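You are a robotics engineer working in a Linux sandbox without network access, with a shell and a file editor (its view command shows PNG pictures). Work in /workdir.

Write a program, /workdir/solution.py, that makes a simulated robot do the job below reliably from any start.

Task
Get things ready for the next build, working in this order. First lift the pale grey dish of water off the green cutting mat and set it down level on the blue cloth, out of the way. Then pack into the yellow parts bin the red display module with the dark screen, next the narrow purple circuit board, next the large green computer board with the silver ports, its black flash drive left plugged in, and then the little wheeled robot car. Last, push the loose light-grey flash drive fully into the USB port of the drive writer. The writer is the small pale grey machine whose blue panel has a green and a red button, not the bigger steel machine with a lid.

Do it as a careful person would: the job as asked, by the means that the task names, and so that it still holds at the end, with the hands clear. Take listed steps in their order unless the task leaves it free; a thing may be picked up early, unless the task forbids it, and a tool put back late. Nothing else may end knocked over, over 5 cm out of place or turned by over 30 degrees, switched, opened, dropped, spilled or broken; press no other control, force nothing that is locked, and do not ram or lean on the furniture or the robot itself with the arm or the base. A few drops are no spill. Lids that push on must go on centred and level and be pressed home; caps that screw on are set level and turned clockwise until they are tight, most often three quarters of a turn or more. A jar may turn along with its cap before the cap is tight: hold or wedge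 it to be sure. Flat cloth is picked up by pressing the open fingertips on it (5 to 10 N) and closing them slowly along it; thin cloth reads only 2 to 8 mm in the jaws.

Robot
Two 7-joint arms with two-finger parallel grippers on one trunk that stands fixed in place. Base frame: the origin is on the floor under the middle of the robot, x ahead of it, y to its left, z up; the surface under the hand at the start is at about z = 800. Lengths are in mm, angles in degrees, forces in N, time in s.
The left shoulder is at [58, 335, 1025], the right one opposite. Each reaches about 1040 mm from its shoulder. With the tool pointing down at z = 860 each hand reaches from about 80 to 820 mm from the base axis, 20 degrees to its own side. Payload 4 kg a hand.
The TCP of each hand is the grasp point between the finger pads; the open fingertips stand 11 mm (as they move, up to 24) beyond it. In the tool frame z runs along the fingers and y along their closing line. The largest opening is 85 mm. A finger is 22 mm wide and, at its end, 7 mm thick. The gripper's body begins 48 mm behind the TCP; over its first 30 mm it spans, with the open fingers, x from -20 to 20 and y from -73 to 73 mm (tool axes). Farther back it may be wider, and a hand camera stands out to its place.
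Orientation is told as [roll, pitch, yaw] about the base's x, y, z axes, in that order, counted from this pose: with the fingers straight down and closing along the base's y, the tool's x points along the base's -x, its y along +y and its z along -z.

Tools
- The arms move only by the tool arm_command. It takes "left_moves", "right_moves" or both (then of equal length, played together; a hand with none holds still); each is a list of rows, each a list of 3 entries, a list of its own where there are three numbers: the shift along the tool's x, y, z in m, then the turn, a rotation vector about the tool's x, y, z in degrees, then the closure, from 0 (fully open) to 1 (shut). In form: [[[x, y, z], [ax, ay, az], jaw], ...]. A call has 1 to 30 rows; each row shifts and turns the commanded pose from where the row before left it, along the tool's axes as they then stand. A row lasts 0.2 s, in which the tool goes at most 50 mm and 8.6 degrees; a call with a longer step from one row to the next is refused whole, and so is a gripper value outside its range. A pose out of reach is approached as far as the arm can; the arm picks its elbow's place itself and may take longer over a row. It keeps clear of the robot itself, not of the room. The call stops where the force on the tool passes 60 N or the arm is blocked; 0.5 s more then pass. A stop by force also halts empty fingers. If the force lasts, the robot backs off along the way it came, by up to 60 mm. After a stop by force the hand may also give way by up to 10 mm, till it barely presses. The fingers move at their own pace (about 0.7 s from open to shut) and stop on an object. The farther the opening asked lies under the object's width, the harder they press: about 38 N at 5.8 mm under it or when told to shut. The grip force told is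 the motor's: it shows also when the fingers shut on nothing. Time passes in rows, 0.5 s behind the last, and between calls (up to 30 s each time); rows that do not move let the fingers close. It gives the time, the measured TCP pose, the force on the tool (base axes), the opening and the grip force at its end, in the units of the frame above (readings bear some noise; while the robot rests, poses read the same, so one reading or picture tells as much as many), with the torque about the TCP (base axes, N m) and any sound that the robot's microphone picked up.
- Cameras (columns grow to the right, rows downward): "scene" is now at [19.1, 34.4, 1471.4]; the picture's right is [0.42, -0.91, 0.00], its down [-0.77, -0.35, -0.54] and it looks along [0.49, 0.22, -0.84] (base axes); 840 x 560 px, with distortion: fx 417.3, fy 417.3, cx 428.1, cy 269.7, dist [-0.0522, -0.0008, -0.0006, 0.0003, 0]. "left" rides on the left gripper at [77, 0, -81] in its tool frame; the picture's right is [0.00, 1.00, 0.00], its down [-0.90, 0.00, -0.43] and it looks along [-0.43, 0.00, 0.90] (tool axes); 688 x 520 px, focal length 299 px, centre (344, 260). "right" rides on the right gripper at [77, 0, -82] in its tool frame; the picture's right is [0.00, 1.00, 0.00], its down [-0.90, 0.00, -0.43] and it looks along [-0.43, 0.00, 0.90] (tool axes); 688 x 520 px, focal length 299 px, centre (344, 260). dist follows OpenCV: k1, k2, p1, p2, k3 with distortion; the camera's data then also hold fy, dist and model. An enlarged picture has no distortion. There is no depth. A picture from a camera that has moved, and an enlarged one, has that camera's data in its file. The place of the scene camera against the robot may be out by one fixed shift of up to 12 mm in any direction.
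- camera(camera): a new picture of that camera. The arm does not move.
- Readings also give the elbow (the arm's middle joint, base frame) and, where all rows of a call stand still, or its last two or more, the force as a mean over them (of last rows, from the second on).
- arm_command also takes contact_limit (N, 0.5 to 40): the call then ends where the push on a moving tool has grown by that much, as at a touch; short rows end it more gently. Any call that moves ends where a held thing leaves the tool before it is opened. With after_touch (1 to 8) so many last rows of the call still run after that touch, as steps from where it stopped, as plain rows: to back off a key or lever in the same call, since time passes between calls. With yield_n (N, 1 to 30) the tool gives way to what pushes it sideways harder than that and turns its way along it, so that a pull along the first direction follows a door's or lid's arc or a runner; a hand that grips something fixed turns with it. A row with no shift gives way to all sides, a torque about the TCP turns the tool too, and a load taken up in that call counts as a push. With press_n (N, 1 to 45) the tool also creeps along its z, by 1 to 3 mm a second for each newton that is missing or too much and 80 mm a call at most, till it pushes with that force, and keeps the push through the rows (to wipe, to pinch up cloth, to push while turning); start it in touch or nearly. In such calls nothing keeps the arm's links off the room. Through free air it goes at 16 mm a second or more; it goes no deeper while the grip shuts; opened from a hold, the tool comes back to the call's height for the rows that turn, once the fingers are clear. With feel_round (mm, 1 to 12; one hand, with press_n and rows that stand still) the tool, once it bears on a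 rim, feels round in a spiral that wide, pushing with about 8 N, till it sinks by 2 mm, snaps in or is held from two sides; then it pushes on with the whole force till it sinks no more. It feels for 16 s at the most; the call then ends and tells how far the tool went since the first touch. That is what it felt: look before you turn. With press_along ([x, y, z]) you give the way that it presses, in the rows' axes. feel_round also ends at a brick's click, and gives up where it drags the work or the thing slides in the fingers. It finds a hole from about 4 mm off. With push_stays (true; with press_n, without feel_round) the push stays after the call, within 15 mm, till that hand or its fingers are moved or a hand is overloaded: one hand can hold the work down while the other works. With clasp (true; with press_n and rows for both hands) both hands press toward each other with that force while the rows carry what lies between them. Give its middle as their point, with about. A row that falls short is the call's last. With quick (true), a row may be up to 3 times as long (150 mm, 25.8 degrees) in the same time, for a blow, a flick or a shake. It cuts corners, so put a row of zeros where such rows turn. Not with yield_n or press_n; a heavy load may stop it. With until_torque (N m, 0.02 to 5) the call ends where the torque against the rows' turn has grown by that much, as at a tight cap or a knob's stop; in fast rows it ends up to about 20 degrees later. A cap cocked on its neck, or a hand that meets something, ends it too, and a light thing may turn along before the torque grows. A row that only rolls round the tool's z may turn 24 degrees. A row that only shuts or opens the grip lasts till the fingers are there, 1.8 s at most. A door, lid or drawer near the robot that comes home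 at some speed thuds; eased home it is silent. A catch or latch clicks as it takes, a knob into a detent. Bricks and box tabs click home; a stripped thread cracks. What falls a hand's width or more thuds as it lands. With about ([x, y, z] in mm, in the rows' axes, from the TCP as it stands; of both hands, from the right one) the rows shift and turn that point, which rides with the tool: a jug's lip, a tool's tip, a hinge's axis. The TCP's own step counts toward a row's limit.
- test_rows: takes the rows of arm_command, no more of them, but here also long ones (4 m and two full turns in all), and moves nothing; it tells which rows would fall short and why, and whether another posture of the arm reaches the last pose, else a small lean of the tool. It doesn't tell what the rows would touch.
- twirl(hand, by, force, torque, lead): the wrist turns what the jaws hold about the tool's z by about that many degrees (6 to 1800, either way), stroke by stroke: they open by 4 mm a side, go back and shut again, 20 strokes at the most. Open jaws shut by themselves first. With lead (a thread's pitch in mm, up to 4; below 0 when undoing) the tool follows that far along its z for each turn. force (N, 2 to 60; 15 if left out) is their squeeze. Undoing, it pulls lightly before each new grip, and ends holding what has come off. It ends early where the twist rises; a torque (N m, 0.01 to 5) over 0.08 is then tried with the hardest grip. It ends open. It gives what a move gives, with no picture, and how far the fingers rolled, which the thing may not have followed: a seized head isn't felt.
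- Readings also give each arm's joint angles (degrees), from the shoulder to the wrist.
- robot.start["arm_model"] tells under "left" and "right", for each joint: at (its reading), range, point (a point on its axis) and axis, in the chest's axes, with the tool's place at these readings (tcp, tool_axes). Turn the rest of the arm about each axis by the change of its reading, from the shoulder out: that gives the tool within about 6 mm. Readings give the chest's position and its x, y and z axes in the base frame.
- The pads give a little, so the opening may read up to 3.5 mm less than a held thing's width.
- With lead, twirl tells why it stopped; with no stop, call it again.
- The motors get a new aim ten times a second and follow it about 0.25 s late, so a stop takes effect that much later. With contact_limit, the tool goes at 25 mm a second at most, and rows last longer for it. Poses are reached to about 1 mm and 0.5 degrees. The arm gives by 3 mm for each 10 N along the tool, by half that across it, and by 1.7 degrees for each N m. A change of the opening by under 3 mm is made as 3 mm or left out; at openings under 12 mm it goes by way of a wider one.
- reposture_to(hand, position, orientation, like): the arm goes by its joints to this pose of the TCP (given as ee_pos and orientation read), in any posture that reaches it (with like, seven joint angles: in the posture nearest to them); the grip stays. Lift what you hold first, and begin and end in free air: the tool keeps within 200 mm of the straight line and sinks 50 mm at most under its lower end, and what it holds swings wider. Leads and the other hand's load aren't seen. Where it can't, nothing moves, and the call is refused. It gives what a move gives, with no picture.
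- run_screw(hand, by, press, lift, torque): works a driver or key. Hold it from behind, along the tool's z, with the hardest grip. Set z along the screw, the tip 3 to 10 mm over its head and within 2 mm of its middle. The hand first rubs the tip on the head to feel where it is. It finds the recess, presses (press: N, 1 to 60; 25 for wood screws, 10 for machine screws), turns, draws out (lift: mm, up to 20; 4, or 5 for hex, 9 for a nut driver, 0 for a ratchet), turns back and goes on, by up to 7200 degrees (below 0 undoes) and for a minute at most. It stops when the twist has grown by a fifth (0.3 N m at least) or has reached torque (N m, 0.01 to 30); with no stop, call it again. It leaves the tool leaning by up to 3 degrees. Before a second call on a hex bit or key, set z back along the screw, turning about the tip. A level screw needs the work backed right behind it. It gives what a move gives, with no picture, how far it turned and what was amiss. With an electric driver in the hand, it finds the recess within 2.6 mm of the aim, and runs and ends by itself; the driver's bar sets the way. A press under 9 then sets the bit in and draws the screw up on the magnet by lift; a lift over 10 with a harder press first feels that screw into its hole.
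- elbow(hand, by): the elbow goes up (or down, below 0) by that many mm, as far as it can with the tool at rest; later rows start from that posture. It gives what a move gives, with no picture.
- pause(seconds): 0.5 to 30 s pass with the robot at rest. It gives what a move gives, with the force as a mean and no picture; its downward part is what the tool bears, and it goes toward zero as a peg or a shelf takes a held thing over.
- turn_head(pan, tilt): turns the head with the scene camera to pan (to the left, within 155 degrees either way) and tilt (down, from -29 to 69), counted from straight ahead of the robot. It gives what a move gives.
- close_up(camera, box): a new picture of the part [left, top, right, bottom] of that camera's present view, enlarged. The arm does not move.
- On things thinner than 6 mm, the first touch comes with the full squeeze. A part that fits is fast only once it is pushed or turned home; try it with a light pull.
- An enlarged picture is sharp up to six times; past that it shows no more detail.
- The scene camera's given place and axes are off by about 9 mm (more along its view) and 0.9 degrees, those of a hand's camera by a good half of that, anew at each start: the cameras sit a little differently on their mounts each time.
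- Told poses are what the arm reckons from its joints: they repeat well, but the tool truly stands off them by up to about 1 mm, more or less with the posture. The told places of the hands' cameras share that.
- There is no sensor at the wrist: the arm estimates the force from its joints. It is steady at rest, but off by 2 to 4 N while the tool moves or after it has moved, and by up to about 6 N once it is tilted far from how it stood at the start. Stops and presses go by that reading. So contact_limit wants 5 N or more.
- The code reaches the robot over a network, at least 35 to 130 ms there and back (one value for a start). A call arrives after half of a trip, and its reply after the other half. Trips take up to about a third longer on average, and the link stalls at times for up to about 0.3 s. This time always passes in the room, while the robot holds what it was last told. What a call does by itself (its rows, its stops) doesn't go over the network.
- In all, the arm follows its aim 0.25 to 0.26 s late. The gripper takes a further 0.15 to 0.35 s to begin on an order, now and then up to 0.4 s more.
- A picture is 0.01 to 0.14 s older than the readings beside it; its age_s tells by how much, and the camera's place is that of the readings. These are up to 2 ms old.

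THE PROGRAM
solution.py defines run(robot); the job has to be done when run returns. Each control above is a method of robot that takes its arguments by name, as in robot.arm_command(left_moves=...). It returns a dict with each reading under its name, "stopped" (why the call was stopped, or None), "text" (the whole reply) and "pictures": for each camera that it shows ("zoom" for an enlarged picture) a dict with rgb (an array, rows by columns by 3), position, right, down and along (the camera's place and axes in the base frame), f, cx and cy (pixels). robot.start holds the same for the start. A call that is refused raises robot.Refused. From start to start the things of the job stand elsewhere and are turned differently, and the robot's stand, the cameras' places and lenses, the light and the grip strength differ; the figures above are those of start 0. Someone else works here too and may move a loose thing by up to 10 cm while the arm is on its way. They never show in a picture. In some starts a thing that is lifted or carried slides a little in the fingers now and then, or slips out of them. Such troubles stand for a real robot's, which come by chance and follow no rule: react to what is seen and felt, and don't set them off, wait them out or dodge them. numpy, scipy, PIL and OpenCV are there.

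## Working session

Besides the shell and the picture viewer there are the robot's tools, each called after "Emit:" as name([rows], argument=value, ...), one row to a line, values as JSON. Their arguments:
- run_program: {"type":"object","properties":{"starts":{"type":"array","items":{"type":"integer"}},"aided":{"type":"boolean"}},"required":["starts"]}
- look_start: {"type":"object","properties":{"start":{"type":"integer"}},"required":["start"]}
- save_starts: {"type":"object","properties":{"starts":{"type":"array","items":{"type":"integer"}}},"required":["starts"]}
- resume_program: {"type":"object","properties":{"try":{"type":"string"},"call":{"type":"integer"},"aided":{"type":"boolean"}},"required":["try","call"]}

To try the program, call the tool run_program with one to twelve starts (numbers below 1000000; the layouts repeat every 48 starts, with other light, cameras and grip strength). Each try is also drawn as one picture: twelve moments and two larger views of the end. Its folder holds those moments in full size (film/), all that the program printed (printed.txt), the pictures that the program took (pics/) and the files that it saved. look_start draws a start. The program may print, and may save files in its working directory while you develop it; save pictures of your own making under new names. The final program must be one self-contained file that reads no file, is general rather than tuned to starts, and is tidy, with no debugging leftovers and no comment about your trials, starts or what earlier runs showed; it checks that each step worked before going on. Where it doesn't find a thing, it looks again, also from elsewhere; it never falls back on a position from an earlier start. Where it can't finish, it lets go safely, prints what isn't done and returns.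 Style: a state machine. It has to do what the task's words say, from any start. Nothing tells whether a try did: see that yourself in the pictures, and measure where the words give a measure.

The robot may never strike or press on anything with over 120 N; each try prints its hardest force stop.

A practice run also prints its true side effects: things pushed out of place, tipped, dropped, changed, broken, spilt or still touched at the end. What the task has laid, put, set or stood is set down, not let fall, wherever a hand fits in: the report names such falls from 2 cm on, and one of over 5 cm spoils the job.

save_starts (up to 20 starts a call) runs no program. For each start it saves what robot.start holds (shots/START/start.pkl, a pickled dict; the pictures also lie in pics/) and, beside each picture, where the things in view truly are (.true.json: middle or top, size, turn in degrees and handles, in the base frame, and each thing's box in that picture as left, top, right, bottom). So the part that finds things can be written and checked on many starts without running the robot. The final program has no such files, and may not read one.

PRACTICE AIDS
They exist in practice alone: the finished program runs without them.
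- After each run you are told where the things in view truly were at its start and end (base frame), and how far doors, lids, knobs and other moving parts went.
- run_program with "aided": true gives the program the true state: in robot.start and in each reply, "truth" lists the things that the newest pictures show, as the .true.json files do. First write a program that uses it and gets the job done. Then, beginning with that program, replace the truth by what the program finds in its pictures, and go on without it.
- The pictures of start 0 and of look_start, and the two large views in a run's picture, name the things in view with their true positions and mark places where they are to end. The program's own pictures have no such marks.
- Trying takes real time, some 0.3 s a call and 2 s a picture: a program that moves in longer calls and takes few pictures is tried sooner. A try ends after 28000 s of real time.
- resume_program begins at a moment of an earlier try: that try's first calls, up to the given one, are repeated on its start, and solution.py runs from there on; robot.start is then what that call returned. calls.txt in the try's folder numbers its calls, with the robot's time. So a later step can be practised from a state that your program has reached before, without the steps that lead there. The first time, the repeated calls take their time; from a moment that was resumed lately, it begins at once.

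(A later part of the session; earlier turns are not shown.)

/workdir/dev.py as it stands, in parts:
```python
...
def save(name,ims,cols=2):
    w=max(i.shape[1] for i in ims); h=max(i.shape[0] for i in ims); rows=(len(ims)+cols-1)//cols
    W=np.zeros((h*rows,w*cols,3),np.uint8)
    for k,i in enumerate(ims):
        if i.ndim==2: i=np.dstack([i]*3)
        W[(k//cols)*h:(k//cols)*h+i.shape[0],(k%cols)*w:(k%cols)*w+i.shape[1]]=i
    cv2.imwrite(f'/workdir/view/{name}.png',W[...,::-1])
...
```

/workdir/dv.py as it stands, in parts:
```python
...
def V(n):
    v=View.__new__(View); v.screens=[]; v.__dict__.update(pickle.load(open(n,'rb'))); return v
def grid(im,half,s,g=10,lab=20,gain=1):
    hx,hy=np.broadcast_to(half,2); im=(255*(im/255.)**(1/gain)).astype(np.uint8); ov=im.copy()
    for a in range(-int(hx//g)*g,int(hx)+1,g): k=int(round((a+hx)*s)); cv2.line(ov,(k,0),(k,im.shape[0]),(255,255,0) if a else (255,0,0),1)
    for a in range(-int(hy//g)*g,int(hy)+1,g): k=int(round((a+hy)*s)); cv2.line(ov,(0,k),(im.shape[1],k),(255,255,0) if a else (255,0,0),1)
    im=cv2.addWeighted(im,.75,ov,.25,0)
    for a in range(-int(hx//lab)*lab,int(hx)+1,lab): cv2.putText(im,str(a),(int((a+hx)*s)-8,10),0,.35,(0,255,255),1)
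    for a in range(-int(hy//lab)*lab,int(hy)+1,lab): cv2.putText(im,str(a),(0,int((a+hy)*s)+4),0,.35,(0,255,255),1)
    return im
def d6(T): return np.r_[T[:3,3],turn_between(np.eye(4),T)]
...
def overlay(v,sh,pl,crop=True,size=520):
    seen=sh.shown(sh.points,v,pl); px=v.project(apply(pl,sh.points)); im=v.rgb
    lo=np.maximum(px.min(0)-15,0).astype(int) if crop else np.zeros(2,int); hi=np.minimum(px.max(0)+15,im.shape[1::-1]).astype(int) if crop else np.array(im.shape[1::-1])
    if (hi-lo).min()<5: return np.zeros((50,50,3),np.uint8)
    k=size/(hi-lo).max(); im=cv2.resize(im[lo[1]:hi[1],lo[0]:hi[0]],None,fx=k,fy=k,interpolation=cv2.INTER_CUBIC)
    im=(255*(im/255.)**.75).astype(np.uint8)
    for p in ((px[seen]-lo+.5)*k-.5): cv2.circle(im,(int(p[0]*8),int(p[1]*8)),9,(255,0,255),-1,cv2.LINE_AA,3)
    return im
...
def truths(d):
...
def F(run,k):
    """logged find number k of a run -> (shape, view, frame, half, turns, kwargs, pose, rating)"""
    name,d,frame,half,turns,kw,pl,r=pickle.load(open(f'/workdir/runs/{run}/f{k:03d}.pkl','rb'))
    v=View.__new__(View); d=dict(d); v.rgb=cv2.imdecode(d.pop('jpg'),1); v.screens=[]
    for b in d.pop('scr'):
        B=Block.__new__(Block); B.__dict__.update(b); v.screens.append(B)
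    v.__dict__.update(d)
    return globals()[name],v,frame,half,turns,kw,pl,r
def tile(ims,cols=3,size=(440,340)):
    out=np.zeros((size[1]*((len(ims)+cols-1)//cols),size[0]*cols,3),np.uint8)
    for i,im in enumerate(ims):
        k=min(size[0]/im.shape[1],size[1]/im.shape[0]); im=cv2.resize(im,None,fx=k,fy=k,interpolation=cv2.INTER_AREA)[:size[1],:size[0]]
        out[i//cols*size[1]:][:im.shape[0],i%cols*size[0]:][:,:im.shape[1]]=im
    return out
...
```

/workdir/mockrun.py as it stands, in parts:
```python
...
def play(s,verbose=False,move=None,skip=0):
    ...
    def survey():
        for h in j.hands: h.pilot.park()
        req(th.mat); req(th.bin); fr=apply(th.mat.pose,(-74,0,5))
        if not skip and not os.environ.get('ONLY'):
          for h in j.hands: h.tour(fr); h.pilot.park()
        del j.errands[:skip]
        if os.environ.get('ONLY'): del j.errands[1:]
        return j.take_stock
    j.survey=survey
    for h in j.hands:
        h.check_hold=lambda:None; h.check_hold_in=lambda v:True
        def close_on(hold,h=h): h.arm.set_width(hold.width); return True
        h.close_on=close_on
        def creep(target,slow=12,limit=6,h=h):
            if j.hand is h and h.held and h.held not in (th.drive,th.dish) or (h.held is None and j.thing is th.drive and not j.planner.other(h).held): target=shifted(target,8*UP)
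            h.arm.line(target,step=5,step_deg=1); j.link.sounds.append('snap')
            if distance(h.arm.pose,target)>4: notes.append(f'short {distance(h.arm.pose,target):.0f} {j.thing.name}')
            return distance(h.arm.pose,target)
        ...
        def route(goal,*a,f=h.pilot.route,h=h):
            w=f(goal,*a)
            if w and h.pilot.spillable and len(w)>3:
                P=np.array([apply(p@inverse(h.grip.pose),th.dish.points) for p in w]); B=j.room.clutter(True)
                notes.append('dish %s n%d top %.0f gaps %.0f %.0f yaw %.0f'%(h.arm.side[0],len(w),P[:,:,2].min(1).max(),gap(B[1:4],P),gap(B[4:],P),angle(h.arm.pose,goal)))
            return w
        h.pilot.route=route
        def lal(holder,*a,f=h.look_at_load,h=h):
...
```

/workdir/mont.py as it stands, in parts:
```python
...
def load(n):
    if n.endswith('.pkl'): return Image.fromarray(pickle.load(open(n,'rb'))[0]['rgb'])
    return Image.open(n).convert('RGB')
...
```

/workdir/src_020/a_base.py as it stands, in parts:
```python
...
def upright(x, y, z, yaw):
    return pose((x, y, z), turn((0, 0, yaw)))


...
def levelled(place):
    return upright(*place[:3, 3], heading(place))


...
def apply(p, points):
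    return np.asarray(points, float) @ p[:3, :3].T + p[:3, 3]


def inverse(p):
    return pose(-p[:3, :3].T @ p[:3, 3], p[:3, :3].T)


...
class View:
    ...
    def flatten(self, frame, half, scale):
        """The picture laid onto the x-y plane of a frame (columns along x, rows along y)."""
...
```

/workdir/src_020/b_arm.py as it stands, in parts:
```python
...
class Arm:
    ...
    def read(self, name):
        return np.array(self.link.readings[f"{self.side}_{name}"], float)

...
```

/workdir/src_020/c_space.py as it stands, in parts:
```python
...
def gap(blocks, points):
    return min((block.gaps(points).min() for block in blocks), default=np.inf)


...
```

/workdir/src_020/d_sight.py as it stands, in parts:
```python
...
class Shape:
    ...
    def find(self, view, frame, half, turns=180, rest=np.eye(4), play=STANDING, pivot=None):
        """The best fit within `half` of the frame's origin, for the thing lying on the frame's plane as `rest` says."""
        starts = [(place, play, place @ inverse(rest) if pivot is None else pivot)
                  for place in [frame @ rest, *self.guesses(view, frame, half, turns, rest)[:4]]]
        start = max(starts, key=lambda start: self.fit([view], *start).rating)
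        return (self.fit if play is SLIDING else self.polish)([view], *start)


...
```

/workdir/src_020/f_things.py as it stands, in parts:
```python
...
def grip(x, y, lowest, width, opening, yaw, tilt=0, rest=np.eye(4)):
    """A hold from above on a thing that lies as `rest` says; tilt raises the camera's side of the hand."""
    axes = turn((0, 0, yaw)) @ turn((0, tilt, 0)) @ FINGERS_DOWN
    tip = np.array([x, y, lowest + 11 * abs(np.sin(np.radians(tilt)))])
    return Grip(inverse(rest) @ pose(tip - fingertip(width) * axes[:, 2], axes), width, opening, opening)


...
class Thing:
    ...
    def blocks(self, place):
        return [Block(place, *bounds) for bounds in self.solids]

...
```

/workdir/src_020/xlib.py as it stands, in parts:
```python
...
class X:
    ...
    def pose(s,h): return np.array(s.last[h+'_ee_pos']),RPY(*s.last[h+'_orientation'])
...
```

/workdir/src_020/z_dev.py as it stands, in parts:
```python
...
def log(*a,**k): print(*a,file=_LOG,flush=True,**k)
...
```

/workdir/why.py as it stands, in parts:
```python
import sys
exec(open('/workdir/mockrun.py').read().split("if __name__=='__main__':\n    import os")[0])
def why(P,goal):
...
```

```bash
cd /workdir; ls runs/021_start0/u_*; cat > /tmp/u.py <<'EOF'
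exec(open('/workdir/dv.py').read())
ims=[]
for n,half,s,z in (('display',(50,32),4.3,3),('purple',(40,22),5.4,8),('green',(84,36),3.9,0),('robot',(76,70),3.2,8)):
    row=[]
    for k in range(3):
        try: v=V(f'/workdir/runs/021_start0/u_{n}_{k}.pkl')
        except Exception as e: continue
        row.append(grid(v.flatten(v.place@pose((0,0,z)),half,s)[0],half,s,gain=1.5))
    if row: ims.append(np.hstack(row[:3 if n in('display','purple') else 2]))
W=max(i.shape[1] for i in ims)
save('f',[np.vstack([np.pad(i,((0,4),(0,W-i.shape[1]),(0,0))) for i in ims])],1)
EOF
python /tmp/u.py; ./lg 021_start0 'plan robot' 60 | cut -c1-120
```

```text
runs/021_start0/u_display_0.pkl
runs/021_start0/u_display_1.pkl
runs/021_start0/u_display_2.pkl
runs/021_start0/u_green_0.pkl
runs/021_start0/u_green_1.pkl
runs/021_start0/u_green_2.pkl
runs/021_start0/u_purple_0.pkl
runs/021_start0/u_purple_1.pkl
runs/021_start0/u_purple_2.pkl
== plan robot car call 162
163 t380 l 4 P 364.5 -184.5 971.4 O 0.1 10.2 12.4 F -0.2 -0.5 -1.2 w 78.4 
== approach robot car call 163
164 t384 l 18 P 714.2 165.1 904.9 O 0.1 12.2 86.6 F -0.1 -1.5 0.4 w 78.4 
 find#48 CAR r 0.58 709.2 176.5 801.8 -0.0 -0.2 -93.0 | rel -1.7 1.2 -2.1 0.1 -0.1 0.2
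== grasp robot car call 165
166 t387 l 6 P 714.4 167.2 875.4 O 0.0 12.2 87.0 F 0.2 -0.2 0.0 w 78.4 
167 t391 l 17 CL P 714.3 167.6 834.1 O 0.1 11.7 87.0 F -0.2 -1.5 0.5 w 78.4 
168 t393 l 4 P 715.3 167.9 838.6 O 0.3 12.0 87.0 F -0.9 -0.8 4.7 w 65.9 
169 t396 l 13 P 714.9 168.0 904.8 O -0.2 11.8 87.0 F 0.2 -0.7 0.1 w 45.1 STOP row 12 (left hand): the held thing left th
== recover robot car call 169
170 t398 l 4 P 715.2 167.8 904.8 O -0.2 11.9 87.0 F 0.7 -0.4 0.1 w 78.4 
171 t402 l 18 P 269.5 539.8 1090.9 O 0.0 0.1 -179.9 F 0.2 -0.8 -1.2 w 78.4 
 find#49 BIN r 0.45 376.8 -190.4 800.0 -0.1 0.0 -169.3 | rel -5.5 5.5 -0.0 -0.1 0.0 -169.3
 find#50 BIN r 0.42 376.8 -190.4 799.9 -0.1 0.0 -169.3 | rel -0.0 -0.0 -0.0 -0.0 -0.0 0.0
174 t407 r 4 P 269.1 -538.9 1088.4 O -0.2 -0.3 179.7 F -0.2 2.4 0.7 w 85.1 
175 t410 r 11 P 347.1 -202.7 1101.3 O 0.1 25.2 -155.4 F 0.0 1.7 1.4 w 85.1 
 find#51 BIN r 0.59 379.9 -194.3 799.0 0.0 0.0 -168.9 | rel -2.3 4.4 -1.0 -0.0 0.0 0.4
177 t414 r 11 P 270.9 -540.3 1089.7 O 0.0 0.0 -180.0 F 0.1 2.1 1.3 w 85.1 
== seek robot car call 178
 find#52 CAR r 0.49 710.6 176.3 804.0 -0.0 0.0 -93.2 | rel 1.1 -0.6 -0.0 -0.0 0.0 -93.2
 find#53 CAR r 0.44 710.5 176.3 804.0 -0.0 0.0 -93.2 | rel 0.1 -0.1 -0.0 -0.0 -0.0 -0.1
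== plan robot car call 180
181 t419 l 4 P 269.7 539.7 1090.8 O 0.0 0.1 -180.0 F -1.2 -0.9 -1.6 w 78.4 
== approach robot car call 181
182 t424 l 18 P 715.5 167.4 905.1 O 0.2 12.1 87.0 F -0.4 -1.0 -0.4 w 78.4 
 find#54 CAR r 0.57 711.8 178.0 801.9 -0.1 -0.2 -93.3 | rel -1.8 1.3 -2.1 0.1 -0.2 -0.1
== grasp robot car call 183
184 t426 l 6 P 717.5 169.4 875.6 O 0.3 12.1 86.5 F 0.2 -2.2 0.7 w 78.4 
185 t430 l 16 CL P 717.8 169.6 834.5 O -0.3 11.6 86.4 F -0.8 -1.5 0.6 w 78.4 
186 t432 l 4 P 718.0 169.8 838.8 O -0.1 11.5 86.8 F 1.1 0.7 5.2 w 65.9 
187 t435 l 13 P 717.3 169.7 903.6 O -0.4 11.7 86.7 F -0.6 -0.1 -3.0 w 65.9 
== dispatch robot car call 187
 find#55 CAR r 0.52 712.2 177.8 868.3 0.8 -0.8 -92.9 | rel 1.0 0.2 -2.4 0.6 -0.3 0.3
== deliver robot car call 188
189 t442 l 24 P 388.8 -199.9 982.2 O 4.7 11.8 -168.5 F -1.6 -0.2 -1.6 w 65.9 
 find#56 CAR r 0.48 382.8 -209.9 944.9 -3.9 -0.5 10.4 | rel -0.1 0.0 -2.5 0.1 -0.0 -0.4
 fresh 0 0 shown 19265 covered 5175
193 t444 l 3 P 390.6 -199.0 973.7 O 4.7 11.5 -167.6 F -0.8 -1.0 -1.1 w 65.9 
194 t451 l 30 CL P 390.3 -198.9 861.1 O 4.6 11.5 -167.7 F -0.8 -1.2 -2.6 w 65.9 
195 t453 l 18 CL P 390.5 -199.4 859.6 O 4.6 11.5 -167.7 F 0.0 -0.9 -1.6 w 65.9 TOUCH 5
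196 t454 l 4 P 390.5 -199.4 859.6 O 4.6 11.5 -167.7 F -0.2 -0.8 0.0 w 78.4 
197 t458 l 13 P 390.1 -199.1 984.0 O 4.6 11.5 -167.7 F -1.7 -2.7 -0.6 w 78.4 
== verify robot car call 197
198 t460 l 4 P 390.1 -199.1 983.9 O 4.6 11.5 -167.7 F -1.7 -2.9 -0.6 w 85.1 
 find#57 CAR r 0.53 384.0 -210.0 815.4 3.6 3.7 11.5 | rel -0.5 -0.4 -6.9 3.9 3.3 0.2
== advance robot car call 199
```

View /workdir/view/f.png

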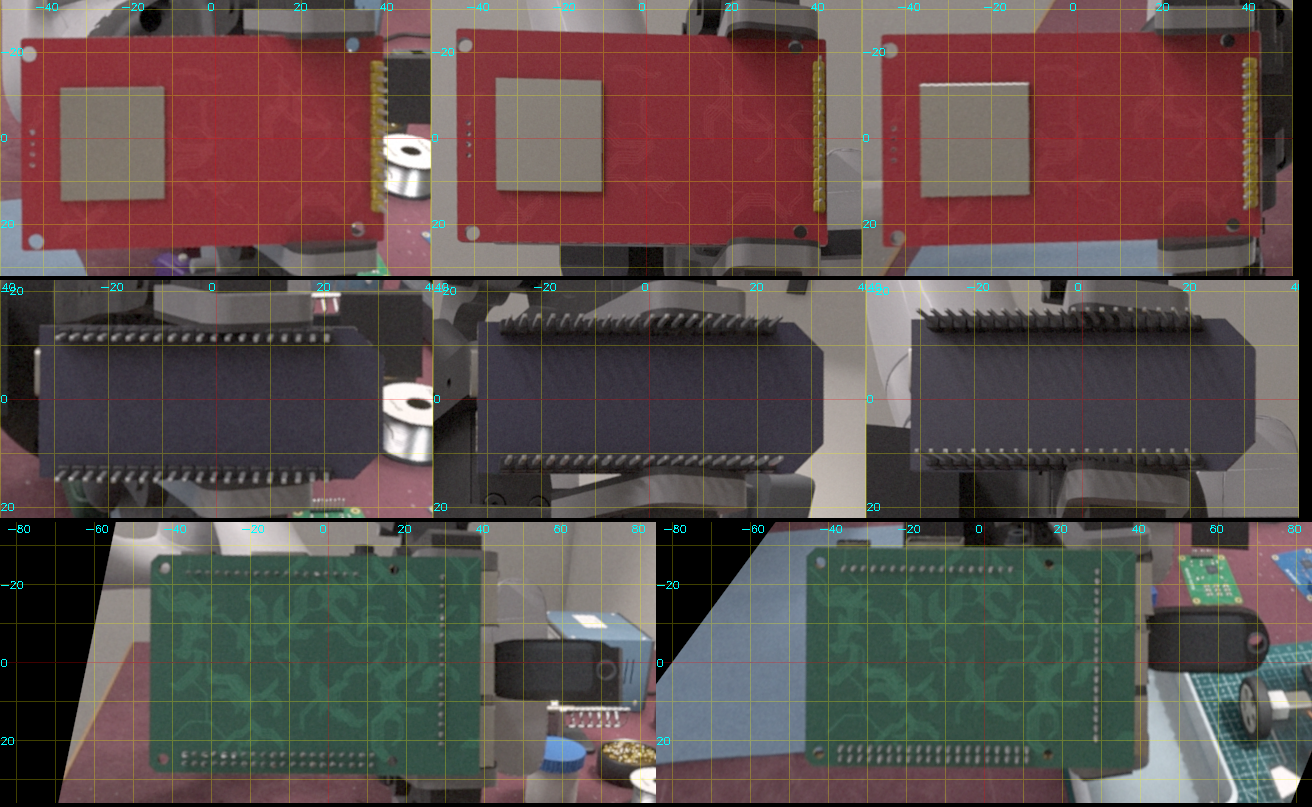

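```bash
cd /workdir; for d in runs/01[2-9]_* runs/02*; do [ -f $d/log.txt ] && awk -v d=${d#runs/} '/^==/{st=$2" "$3" "$4} /held thing left/{print d, st, $2, $4, "rows",$5, $7,$8,$9, "row", $(NF-8),$(NF-7)}' $d/log.txt; done | cut -c1-120; grep -n "BIN" runs/020_start62/log.txt | cut -c1-110 | head -12
```

```text
012_start0 deliver display module t188 l rows 30 6.0} P 354.8 row tool; the
012_start0 deliver display module left allow rows a about the tool's row tool; the
012_start0 deliver purple circuit t216 l rows 30 506.9 111.5 1002.2 row tool; the
012_start0 deliver purple circuit left allow rows a about the tool's row tool; the
012_start0 deliver purple circuit TROUBLE left rows arm stopped on its row tool; the
017_start35 relay flash drive t956 r rows 8 436.3 51.7 905.3 row hand): the
017_start35 relay flash drive TROUBLE right rows arm stopped on its row tool; the
017_start4 grasp display module t188 l rows 13 640.5 19.8 879.0 row the held
017_start4 aim flash drive t429 r rows 29 709.8 -88.3 907.7 row hand): the
017_start4 aim flash drive TROUBLE right rows arm stopped on its row tool; the
017_start4 insert flash drive t727 l rows 8 22, 'press_along': [-0.5828286229167297, row the held
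018_start35 deliver green computer t428 l rows 30 627.1 -32.5 967.4 row the held
018_start35 deliver green computer TROUBLE left rows arm stopped on its row tool; the
018_start35 grasp robot car t516 l rows 13 715.3 168.8 882.8 row the held
018_start4 hand_over flash drive t1265 r rows 24 496.8 -20.9 1003.7 row hand): the
018_start4 hand_over flash drive TROUBLE right rows arm stopped on its row tool; the
018_start50 grasp dish of t142 l rows 13 562.0 196.2 911.5 row hand): the
018_start50 grasp purple circuit t278 l rows 13 589.6 48.2 879.4 row the held
020_start57 insert flash drive t443 r rows 4 12, 'press_along': [-0.8624069913930067, row hand): the
020_start62 deliver purple circuit t258 l rows 23 486.6 -127.8 974.3 row the held
020_start62 deliver purple circuit TROUBLE left rows arm stopped on its row tool; the
020_start62 recover purple circuit t362 l rows 30 275.8 -376.6 1023.5 row the held
020_start62 recover purple circuit TROUBLE left rows arm stopped on its row tool; the
020_start62 deliver robot car t599 l rows 26 434.8 -164.5 983.2 row hand): the
020_start62 deliver robot car TROUBLE left rows arm stopped on its row tool; the
020_start62 hand_over flash drive t774 l rows 0 269.6 538.5 1080.6 row thing left
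020_start62 hand_over flash drive heard: | rows stopped hand): the held row tool; the
020_start67 deliver dish of t166 l rows 27 459.6 245.5 865.6 row the held
020_start67 deliver dish of TROUBLE left rows arm stopped on its row tool; the
020_start68 deliver robot car t371 l rows 26 540.6 28.6 981.0 row hand): the
020_start68 deliver robot car TROUBLE left rows arm stopped on its row tool; the
020_start68 deliver robot car t419 l rows 20 450.2 -112.4 982.4 row hand): the
020_start68 deliver robot car TROUBLE left rows arm stopped on its row tool; the
020_start79 deliver display module t208 l rows 29 243.8 -223.0 1074.6 row hand): the
020_start79 deliver display module TROUBLE left rows arm stopped on its row tool; the
020_start90 grasp robot car t332 l rows 13 740.4 242.2 904.9 row hand): the
020_start95 grasp green computer t295 l rows 13 591.8 -25.6 889.7 row hand): the
020_start95 insert flash drive t496 r rows 4 12, 'press_along': [-0.8417619643075734, row hand): the
021_start0 grasp robot car t396 l rows 13 714.9 168.0 904.8 row hand): the
5:   find#2 BIN call 4 r 0.74 316.4 -322.1 798.7 0.9 0.6 132.3 | rel -243.6 -322.1 -1.3 0.9 0.6 132.3 11.8s
27:   find#4 BIN call 40 r 0.59 304.6 -307.3 799.9 0.1 0.0 -47.7 | rel -11.8 14.8 -0.1 0.1 0.0 -47.7 15.5s
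28:   find#5 BIN call 41 r 0.56 304.5 -307.3 799.9 0.1 0.1 -47.7 | rel -0.0 -0.1 -0.1 0.0 0.1 0.0 3.7s
31:   find#6 BIN call 44 r 0.57 297.9 -317.3 798.9 0.0 -0.0 -47.6 | rel 3.0 -11.6 -1.0 0.0 -0.0 0.1 1.6s
123:   find#39 BIN call 112 r 0.57 304.6 -307.2 799.9 0.1 0.0 -47.7 | rel 6.8 9.9 -0.1 0.1 0.0 -47.7 4.7s
124:   find#40 BIN call 113 r 0.54 304.5 -307.3 799.9 0.1 0.1 -47.7 | rel 0.1 -0.1 -0.1 0.0 0.1 0.0 1.5s
127:   find#41 BIN call 116 r 0.54 298.0 -317.6 799.1 0.0 -0.0 -47.5 | rel 3.2 -11.7 -0.8 0.0 -0.0 0.1 0.7s
159:   find#50 BIN call 141 r 0.59 302.8 -309.2 799.9 0.1 0.1 -47.9 | rel 5.1 8.1 -0.1 0.1 0.1 -47.9 3.6s
160:   find#51 BIN call 142 r 0.57 302.9 -309.3 799.9 0.1 0.1 -47.9 | rel 0.1 -0.0 -0.1 0.0 0.1 0.0 1.9s
163:   find#52 BIN call 145 r 0.53 295.8 -319.2 798.9 0.0 -0.0 -47.7 | rel 2.6 -11.9 -1.0 0.0 -0.0 0.2 0.9s
185:   find#56 BIN call 163 r 0.59 301.7 -311.0 799.9 0.0 0.1 -48.1 | rel 5.8 8.2 -0.1 0.0 0.1 -48.1 2.4s
186:   find#57 BIN call 164 r 0.57 301.7 -311.0 799.9 0.0 0.1 -48.0 | rel -0.0 0.1 -0.1 0.0 0.1 0.0 1.2s
```

```bash
cd /workdir; cat > /tmp/b.py <<'EOF'
exec(open('/workdir/dv.py').read())
ims=[]
for run,k in (('020_start62',5),('020_start62',6),('021_start0',51)):
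    sh,v,fr,half,turns,kw,pl,r=F(run,k)
    a=sh.find(v,levelled(pl)@upright(0,0,0,180),25,12,play=(99,99,1,.1,.1,99))
    print(k,r,d6(pl),a.rating,d6(a.pose))
    good=a.pose if run=='020_start62' else pl
    ims.append(overlay(v,sh,good,True,620))
save('f',[tile(ims,3,(460,520))],1)
EOF
python /tmp/b.py
```

```text
5 0.5632914516634028 [ 304.54 -307.33  799.85    0.06    0.05  -47.68] 0.6611250147958232 [ 314.78 -299.95  798.03    0.06    0.02  132.1 ]
6 0.5698275028823647 [ 297.95 -317.32  798.88    0.03   -0.02  -47.55] 0.6711095332612658 [ 313.65 -302.93  799.4    -0.02   -0.04  132.49]
51 0.594884540605788 [ 379.86 -194.27  798.97    0.      0.03 -168.94] 0.4379769979293791 [ 383.45 -212.73  798.51    0.02    0.     11.04]
```

View /workdir/view/f.png

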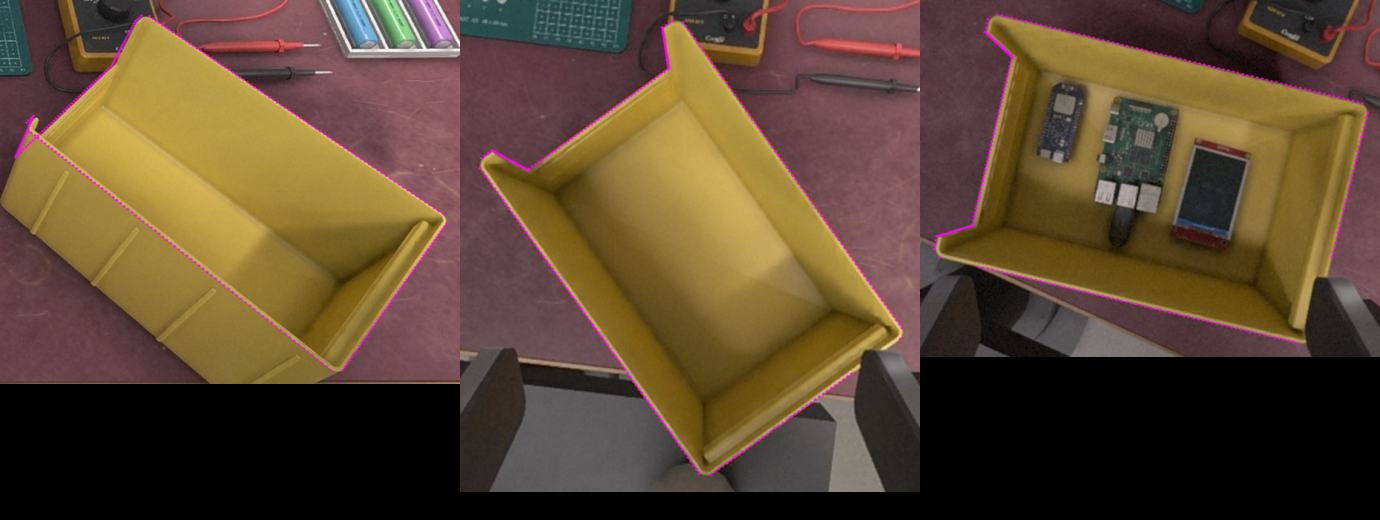

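```bash
cd /workdir; for s in 77 90; do grep -n -B3 -A3 "REFUSED" runs/020_start$s/log.txt | cut -c1-200 | grep -v "find#" | head -24; echo; done; grep -h " rep " runs/020*/log.txt | wc -l
```

```text
202-== hand_over flash drive call 174 real 1777
203-175 t420 arm l 4  P 269.9 540.4 1090.0 O -0.1 0.0 179.9 F -0.4 0.4 0.2 w 33.1 Q  
204-176 t425 arm r 12  P 398.2 -163.2 1058.3 O -0.2 -29.8 64.9 F 0.5 0.7 1.1 w 17.2 Q 55 -5 46 116 -26 53 -110 
205:177 reposture_to REFUSED reposture_to was refused: it found no way there; nothing moved
206-!! TROUBLE reposture_to was refused: it found no way there; nothing moved
207-== recover flash drive call 177 real 1815
208-178 t432 arm r 30  P 707.4 -230.5 908.0 O -0.4 -30.4 22.8 F -0.1 0.6 1.2 w 17.2 Q 34 44 50 91 -69 46 -112 

258-== advance flash drive call 222 real 831
259-== finish  call 222 real 831
260-223 t512 arm l 22  P 269.5 538.7 1090.4 O -0.1 0.2 -180.0 F 0.8 0.2 0.7 w 84.8 Q -99 51 -124 99 -137 -109 159 
261:224 reposture_to REFUSED reposture_to was refused: it found no way there; nothing moved
262-!! TROUBLE reposture_to was refused: it found no way there; nothing moved
263-== recover  call 224 real 835
264:225 reposture_to REFUSED reposture_to was refused: it found no way there; nothing moved
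265-!! TROUBLE reposture_to was refused: it found no way there; nothing moved
266-== recover  call 225 real 836
267:226 reposture_to REFUSED reposture_to was refused: it found no way there; nothing moved
268-!! TROUBLE reposture_to was refused: it found no way there; nothing moved
269-== recover  call 226 real 836
270:227 reposture_to REFUSED reposture_to was refused: it found no way there; nothing moved
271-!! TROUBLE reposture_to was refused: it found no way there; nothing moved
272-== recover  call 227 real 837
273:228 reposture_to REFUSED reposture_to was refused: it found no way there; nothing moved
274-!! TROUBLE reposture_to was refused: it found no way there; nothing moved
275-== recover  call 228 real 837
276:229 reposture_to REFUSED reposture_to was refused: it found no way there; nothing moved
277-!! TROUBLE reposture_to was refused: it found no way there; nothing moved
278-== recover  call 229 real 838
279-230 t526 rep l 0  P 270.3 539.7 1090.5 O 0.2 0.0 -179.9 F 1.1 -0.4 0.7 w 84.8 Q -39 -2 6 100 0 82 45 

19
```

```bash
cd /workdir; python - <<'EOF'
import re
s=open('mockrun.py').read()
s=s.replace("""            return w
        h.pilot.route=route""","""            if w and h.held and not h.pilot.spillable and os.environ.get('FLY'):
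                P=np.array([(p@inverse(h.grip.pose))[:3,3] for p in [h.arm.pose]+w]); L=np.linalg.norm(np.diff(P,axis=0),axis=1).sum()
                top=P[:,2].max()-800; x=apply(inverse(th.mat.pose),P)[:,0].min()+674; dd=np.linalg.norm(P[:,:2]-th.dish.pose[:2,3],axis=1).min()
                gb=gap(th.bin.blocks(th.bin.pose),P*[1,1,0]+[0,0,850]) if h.held is th.drive else 999
                if top>int(os.environ['FLY']) or x<250 or dd<170 or gb<70: notes.append('%s:%s n%d top%.0f x%.0f d%.0f'%(j.state[:2],h.held.name[:3],len(w),top,x,dd)+(' b%.0f'%gb if gb<999 else ''))
            return w
        h.pilot.route=route""")
s=s.replace("if w and h.pilot.spillable and len(w)>3:","if w and h.pilot.spillable and len(w)>3 and os.environ.get('ONLY'):")
s=s.replace("    j.survey=survey\n","    j.survey=survey; j.finish=lambda:None\n")
open('mockrun.py','w').write(s)
EOF
sed -i 's/cut -c1-150/cut -c1-220/' mr; FLY=215 SKIP=1 ./mr
cat > /tmp/e.py <<'EOF'
exec(open('/workdir/dv.py').read())
sh,v,fr,half,turns,kw,pl,r=F('020_start62',6)
flat,_=v.flatten(upright(200,-300,800,0),(120,150),1)
col=flat[:,:,:].astype(int)
print([(80+k,tuple(col[250,k])) for k in range(60,130,5)]); print(truths('start62')['disp'][:2,3]-[686,43])
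EOF
python /tmp/e.py | sed 's/np.int64//g'
```

```text
0 ho 1 14s de:dis n22 top181 x377 d140 | de:pur n20 top150 x393 d162 | de:rob n22 top147 x384 d118 | ha:fla n18 top180 x500 d161 b126 | ai:fla n14 top180 x500 d128 b133 | ;1 ho 2 17s de:dis n20 top181 x369 d140 | de:pur n18 top150 x281 d162 | de:rob n21 top148 x359 d114 | ha:fla n19 top180 x580 d145 b227 | ha:fla n12 top182 x500 d145 b172 | ai:fla n27 top230 x500 d161 b172 | ;2 ho 1 16s de:dis n24 top251 x341 d139 | de:pur n10 top150 x423 d162 | de:rob n22 top177 x351 d66 | ha:fla n37 top180 x550 d146 b151 | ai:fla n12 top180 x550 d145 b156 | ;3 ho 1 19s de:pur n55 top274 x300 d162 | de:rob n20 top148 x374 d77 | ha:fla n42 top230 x600 d148 b161 | ai:fla n27 top180 x596 d148 b113 | ;4 ho 0 13s de:dis n19 top181 x412 d139 | de:pur n21 top150 x295 d162 | de:rob n23 top148 x377 d115 | ;5 ho 0 15s de:pur n17 top150 x409 d162 | de:rob n19 top148 x392 d89 | ;6 ho 1 16s de:dis n21 top181 x395 d137 | de:pur n49 top200 x299 d162 | de:rob n22 top148 x380 d122 | ha:fla n50 top280 x521 d146 b137 | ai:fla n24 top232 x550 d146 b234 | ;7 ho 1 15s de:dis n26 top311 x356 d114 | U l plan:robot | de:rob n25 top178 x364 d75 | ai:fla n25 top232 x550 d179 b118 | ;8 ho 1 13s de:dis n20 top181 x305 d140 | de:pur n24 top310 x399 d101 | de:rob n22 top147 x335 d111 | ha:fla n38 top180 x500 d161 b142 | ai:fla n11 top180 x500 d149 b142 | ;9 ho 0 11s de:dis n40 top302 x301 d191 | U l plan:purpl | de:pur n24 top150 x367 d162 | U l plan:robot | de:rob n22 top148 x320 d108 | ;10 ho 1 13s de:pur n20 top150 x366 d162 | de:rob n23 top177 x338 d66 | ha:fla n35 top180 x550 d146 b227 | ai:fla n12 top180 x550 d146 b227 | ;11 ho 0 9s de:dis n18 top181 x376 d140 | de:pur n18 top150 x373 d162 | de:rob n21 top148 x369 d114 | ;12 ho 1 12s de:dis n22 top181 x286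 d156 | de:rob n24 top147 x325 d129 | ;13 ho 0 9s de:dis n21 top181 x372 d142 | de:pur n19 top150 x316 d161 | de:rob n20 top148 x374 d109 | ;14 ho 2 13s de:dis n21 top181 x326 d137 | de:pur n12 top150 x441 d162 | de:rob n24 top147 x350 d115 | ha:fla n19 top180 x550 d146 b201 | ha:fla n10 top181 x550 d146 b225 | ai:fla n11 top180 x550 d146 b226 | ;15 ho 0 10s de:dis n17 top181 x421 d138 | de:pur n18 top150 x297 d162 | de:rob n20 top148 x393 d117 | ;16 ho 0 10s de:pur n18 top150 x394 d169 | de:rob n21 top148 x359 d99 | ;17 ho 0 11s de:pur n54 top200 x406 d162 | de:rob n26 top177 x382 d71 | ;18 ho 2 18s de:dis n21 top181 x336 d140 | de:pur n16 top150 x402 d162 | de:rob n24 top147 x345 d101 | U r hand_over | ha:fla n10 top231 x405 d364 b6 | ha:fla n32 top240 x302 d145 b-50 | ha:fla n10 top182 x500 d145 b215 |;19 ho 1 14s de:dis n21 top181 x313 d141 | de:pur n37 top200 x452 d162 | de:rob n24 top177 x350 d72 | ha:fla n18 top180 x550 d146 b188 | ai:fla n18 top180 x550 d146 b225 | ;20 ho 1 17s de:dis n23 top181 x383 d139 | de:pur n36 top266 x349 d162 | de:rob n24 top147 x389 d103 | ha:fla n35 top180 x550 d146 b198 | ai:fla n31 top232 x538 d146 b137 | ;21 ho 0 15s de:dis n45 top231 x390 d80 | de:pur n52 top314 x340 d162 | de:rob n22 top178 x377 d70 | ;22 ho 0 14s de:dis n18 top181 x314 d139 | de:pur n13 top150 x445 d162 | de:rob n21 top177 x345 d62 | ;23 ho 1 19s de:pur n16 top150 x426 d162 | de:rob n24 top178 x371 d65 | ha:fla n35 top180 x600 d148 b168 | U r hand_over | ai:fla n27 top220 x600 d148 b136 | ;24 ho 0 16s de:pur n54 top200 x406 d162 | de:rob n26 top177 x382 d71 | ;25 ho 1 15s de:dis n23 top181 x364 d135 | de:pur n50 top232 x352 d111 | de:rob n23 top147 x374 d120 | ha:fla n27 top180 x580 d137 b221 | ai:fla n9 top180 x580 d137 b239 | ;26 ho 1 19s de:pur n55 top200 x406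 d162 | de:rob n31 top207 x382 d7 | ha:fla n46 top230 x600 d148 b239 | ai:fla n25 top230 x597 d148 b225 | ;27 ho 0 15s de:pur n54 top200 x406 d162 | de:rob n26 top177 x382 d71 | ;28 ho 2 15s de:dis n21 top181 x299 d139 | de:pur n17 top150 x434 d162 | de:rob n23 top177 x333 d70 | ha:fla n19 top180 x630 d157 b249 | ha:fla n13 top183 x550 d146 b217 | ai:fla n11 top180 x550 d146 b217 | ;29 ho 2 18s de:dis n23 top251 x388 d140 | de:pur n20 top150 x376 d16
2 | de:rob n24 top177 x370 d73 | ha:fla n62 top280 x536 d145 b168 | ha:fla n12 top182 x500 d145 b237 | ai:fla n21 top230 x500 d161 b212 | ;30 ho 0 11s de:dis n21 top181 x343 d140 | de:pur n28 top250 x329 d121 | de:rob n22 top148 x340 d113 | ;31 ho 1 16s de:dis n19 top181 x313 d152 | de:rob n21 top177 x343 d72 | ha:fla n42 top180 x600 d166 b190 | ai:fla n21 top180 x600 d166 b178 | ;32 ho 1 15s de:dis n21 top181 x303 d138 | de:pur n15 top150 x443 d162 | de:rob n22 top147 x343 d113 | ha:fla n41 top180 x500 d161 b139 | ai:fla n25 top232 x500 d161 b108 | ;33 ho 0 13s de:dis n19 top181 x390 d139 | de:pur n18 top150 x411 d162 | de:rob n23 top178 x382 d67 | ;34 ho 2 17s de:dis n53 top232 x348 d87 | de:rob n21 top147 x360 d142 | U r hand_over | ai:fla n38 top530 x470 d187 b120 | ;35 ho 2 17s de:dis n23 top181 x393 d140 | de:pur n27 top280 x427 d162 | de:rob n19 top148 x407 d115 | ha:fla n19 top180 x580 d145 b123 | ha:fla n3 top180 x500 d145 b64 | U r hand_over | ai:fla n40 top576 x472 d161 b25 | ;36 ho 1 14s de:dis n22 top181 x292 d137 | de:pur n19 top150 x417 d162 | de:rob n25 top148 x334 d110 | ha:fla n44 top230 x550 d146 b236 | ai:fla n25 top232 x550 d146 b256 | ;37 ho 2 16s de:dis n18 top181 x317 d166 | de:rob n21 top177 x356 d89 | U r hand_over | ha:fla n9 top231 x455 d375 b-36 | ha:fla n32 top240 x352 d185 b-50 | ;38 ho 1 15s de:pur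 n18 top150 x324 d162 | de:rob n21 top178 x372 d64 | ha:fla n37 top180 x550 d146 b147 | ai:fla n12 top180 x550 d146 b147 | ;39 ho 2 16s de:dis n22 top251 x384 d137 | de:pur n25 top250 x363 d118 | de:rob n22 top178 x365 d63 | ha:fla n19 top180 x550 d146 b141 | ha:fla n10 top181 x550 d146 b154 | ai:fla n12 top180 x550 d146 b155 | ;40 ho 1 17s de:pur n20 top150 x432 d162 | de:rob n24 top178 x386 d67 | ha:fla n42 top180 x600 d148 b203 | ai:fla n14 top180 x600 d148 b203 | ;41 ho 0 15s de:dis n26 top182 x331 d138 | de:pur n24 top150 x433 d162 | de:gre n45 top226 x358 d78 | de:rob n30 top178 x349 d59 | ;42 ho 1 13s de:dis n23 top181 x326 d143 | de:pur n19 top150 x349 d162 | de:rob n27 top178 x331 d71 | ha:fla n27 top180 x580 d145 b237 | ai:fla n10 top180 x580 d145 b237 | ;43 ho 1 16s de:dis n19 top182 x319 d139 | de:pur n52 top200 x392 d162 | de:rob n27 top148 x353 d108 | ha:fla n43 top180 x600 d148 b217 | ai:fla n20 top180 x600 d148 b247 | ;44 ho 0 12s de:dis n17 top181 x367 d138 | de:pur n19 top150 x333 d162 | de:rob n21 top148 x350 d113 | ;45 ho 1 18s de:dis n41 top293 x356 d188 | U l plan:purpl | de:pur n23 top150 x415 d162 | U l plan:robot | de:rob n21 top148 x372 d110 | ha:fla n44 top230 x600 d148 b151 | ai:fla n20 top180 x600 d148 b151 | ;46 ho 0 14s de:dis n17 top181 x407 d141 | de:pur n46 top200 x270 d162 | de:rob n21 top148 x370 d83 | ;47 ho 0 13s de:dis n17 top151 x367 d153 | de:pur n17 top150 x404 d133 | U l plan:robot | de:rob n24 top178 x363 d31 | 
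[(140, ((69), (66), (68))), (145, ((69), (66), (68))), (150, ((70), (67), (69))), (155, ((71), (68), (70))), (160, ((69), (66), (68))), (165, ((70), (68), (68))), (170, ((71), (69), (69))), (175, ((68), (66), (66))), (180, ((68), (65), (67))), (185, ((17), (15), (14))), (190, ((18), (16), (15))), (195, ((19), (17), (16))), (200, ((17), (10), (3))), (205, ((128), (98), (80)))]
[-50. -50.]
```

```bash
cd /workdir; python - <<'EOF'
import json,glob,numpy as np
for s in (0,5):
    T={}
    for c in ['scene','left','right']:
        for t in json.load(open(f'shots/{s}/pics/000_{c}.true.json'))['things']: T[t['name']]=t
    print(sorted(T))
    for n in T:
        if n in('wake key','microcontroller board','robot car','robot power switch','motor driver module','single-board computer','display module'): print({k:v for k,v in T[n].items() if k!='box'})
    break
EOF
grep -o "wake key middle[^;]*;\|microcontroller board middle[^;]*;" -h runs/020_start56/*.txt | head; ls runs/020_start56 | grep -v "^f[0-9]"; grep -n "find#.*DISPLAY" runs/020_start79/log.txt | sed -n '5,14p' | cut -c1-100
```

```text
['board bin', 'charger module', 'display module', 'flash drive writer', 'microcontroller board', 'multimeter', 'multimeter dial', 'parts bin', 'probe lead', 'robot car', 'screen cloth', 'servo motor', 'single-board computer', 'small lithium cell', 'ultrasonic distance sensor', 'water dish']
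{'name': 'display module', 'centre': [686.0, 43.0, 809.0], 'size': [86.0, 50.0, 13.0], 'yaw': -78.0, 'tilt': 6, 'foot_top_z': [799.0, 820.0]}
{'name': 'microcontroller board', 'centre': [639.0, 48.0, 814.0], 'size': [65.0, 28.0, 15.0], 'yaw': -79.0, 'tilt': 0, 'foot_top_z': [807.0, 821.0]}
{'name': 'single-board computer', 'centre': [618.0, -14.0, 816.0], 'size': [58.0, 19.0, 90.0], 'yaw': 62.0, 'tilt': 90, 'foot_top_z': [807.0, 825.0]}
{'name': 'robot car', 'centre': [710.0, 175.0, 818.0], 'size': [132.0, 125.0, 31.0], 'yaw': -93.0, 'tilt': 0, 'foot_top_z': [803.0, 834.0]}
calls.txt
film
film.png
log.txt
moves.pkl
pics
printed.txt
solution.py
103:   find#38 DISPLAY call 98 r 0.06 122.0 -289.1 804.0 -0.0 0.0 -73.0 | rel -103.7 -83.9 -0.0 -0.0
106:   find#39 DISPLAY call 102 r 0.12 123.0 -121.4 804.0 -0.0 -0.0 28.5 | rel -102.7 83.9 0.0 -0.0 
108:   find#40 DISPLAY call 104 r 0.19 441.4 -71.7 804.0 0.0 -0.0 -91.1 | rel 111.4 58.3 0.0 0.0 -0.
109:   find#41 DISPLAY call 105 r 0.19 463.9 -541.6 804.0 -0.0 -0.0 93.3 | rel 133.9 -151.6 0.0 -0.0
110:   find#42 DISPLAY call 106 r 0.15 194.3 209.9 804.0 0.0 0.0 -179.6 | rel -135.7 79.9 -0.0 0.0 0
111:   find#43 DISPLAY call 107 r 0.24 507.4 -64.1 804.0 -0.0 0.0 -27.7 | rel -82.6 65.9 -0.0 -0.0 0
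112:   find#44 DISPLAY call 108 r 0.22 502.3 -61.2 804.0 -0.0 0.0 154.7 | rel -5.8 0.2 0.0 0.0 -0.0 
115:   find#45 DISPLAY call 112 r 0.16 442.6 -180.3 804.0 0.0 -0.0 -92.0 | rel 112.6 -50.3 0.0 0.0 -
119:   find#46 DISPLAY call 117 r 0.22 467.5 -537.2 804.0 -0.0 0.0 178.9 | rel 137.5 -147.2 -0.0 -0.
120:   find#47 DISPLAY call 118 r 0.16 464.6 -543.6 804.0 -0.0 0.0 91.3 | rel 2.8 6.5 0.0 0.0 0.0 -8
```

```bash
cd /workdir; grep -n "find#.*PURPLE" runs/021_start0/log.txt | cut -c1-60; grep -n "find#.*CAR" runs/021_start0/log.txt | cut -c1-60 | head -8; cat > /tmp/b.py <<'EOF'
exec(open('/workdir/dv.py').read())
import re
L=open('/workdir/runs/021_start0/log.txt').read()
ks=[int(k) for k in re.findall(r'find#(\d+) PURPLE',L)]
sh,v,fr,half,turns,kw,pl,r=F('021_start0',ks[3])
a=grid(v.flatten(pl@pose((0,0,11)),(38,20),9)[0],(38,20),9,gain=1.4)
sh,v,fr,half,turns,kw,pl,r=F('021_start0',57)
b=grid(v.flatten(pl@pose((0,0,19)),(72,68),3.5)[0],(72,68),3.5,gain=1.3)
save('f',[tile([a,b],2,(640,480))],1)
EOF
python /tmp/b.py
```

```text
43:   find#17 PURPLE_BOARD call 59 r 0.71 639.4 48.0 804.0 0
44:   find#18 PURPLE_BOARD call 60 r 0.72 639.5 48.1 804.0 -
56:   find#26 PURPLE_BOARD call 68 r 0.67 639.2 48.3 806.4 0
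99:   find#35 PURPLE_BOARD call 103 r 0.64 639.5 48.3 806.8 
106:   find#37 PURPLE_BOARD call 108 r 0.53 639.6 47.7 877.6
117:   find#38 PURPLE_BOARD call 118 r 0.53 638.6 49.1 877.0
120:   find#39 PURPLE_BOARD call 120 r 0.64 392.6 -110.6 948
129:   find#40 PURPLE_BOARD call 129 r 0.60 393.5 -109.6 803
39:   find#13 CAR call 55 r 0.49 708.1 174.9 804.0 -0.0 0.0 
40:   find#14 CAR call 56 r 0.43 707.9 174.8 804.0 -0.0 0.0 
58:   find#28 CAR call 68 r 0.00 707.9 174.8 804.0 -0.0 -0.0
174:   find#48 CAR call 165 r 0.58 709.2 176.5 801.8 -0.0 -0
190:   find#52 CAR call 179 r 0.49 710.6 176.3 804.0 -0.0 0.
191:   find#53 CAR call 180 r 0.44 710.5 176.3 804.0 -0.0 0.
196:   find#54 CAR call 183 r 0.57 711.8 178.0 801.9 -0.1 -0
203:   find#55 CAR call 188 r 0.52 712.2 177.8 868.3 0.8 -0.
```

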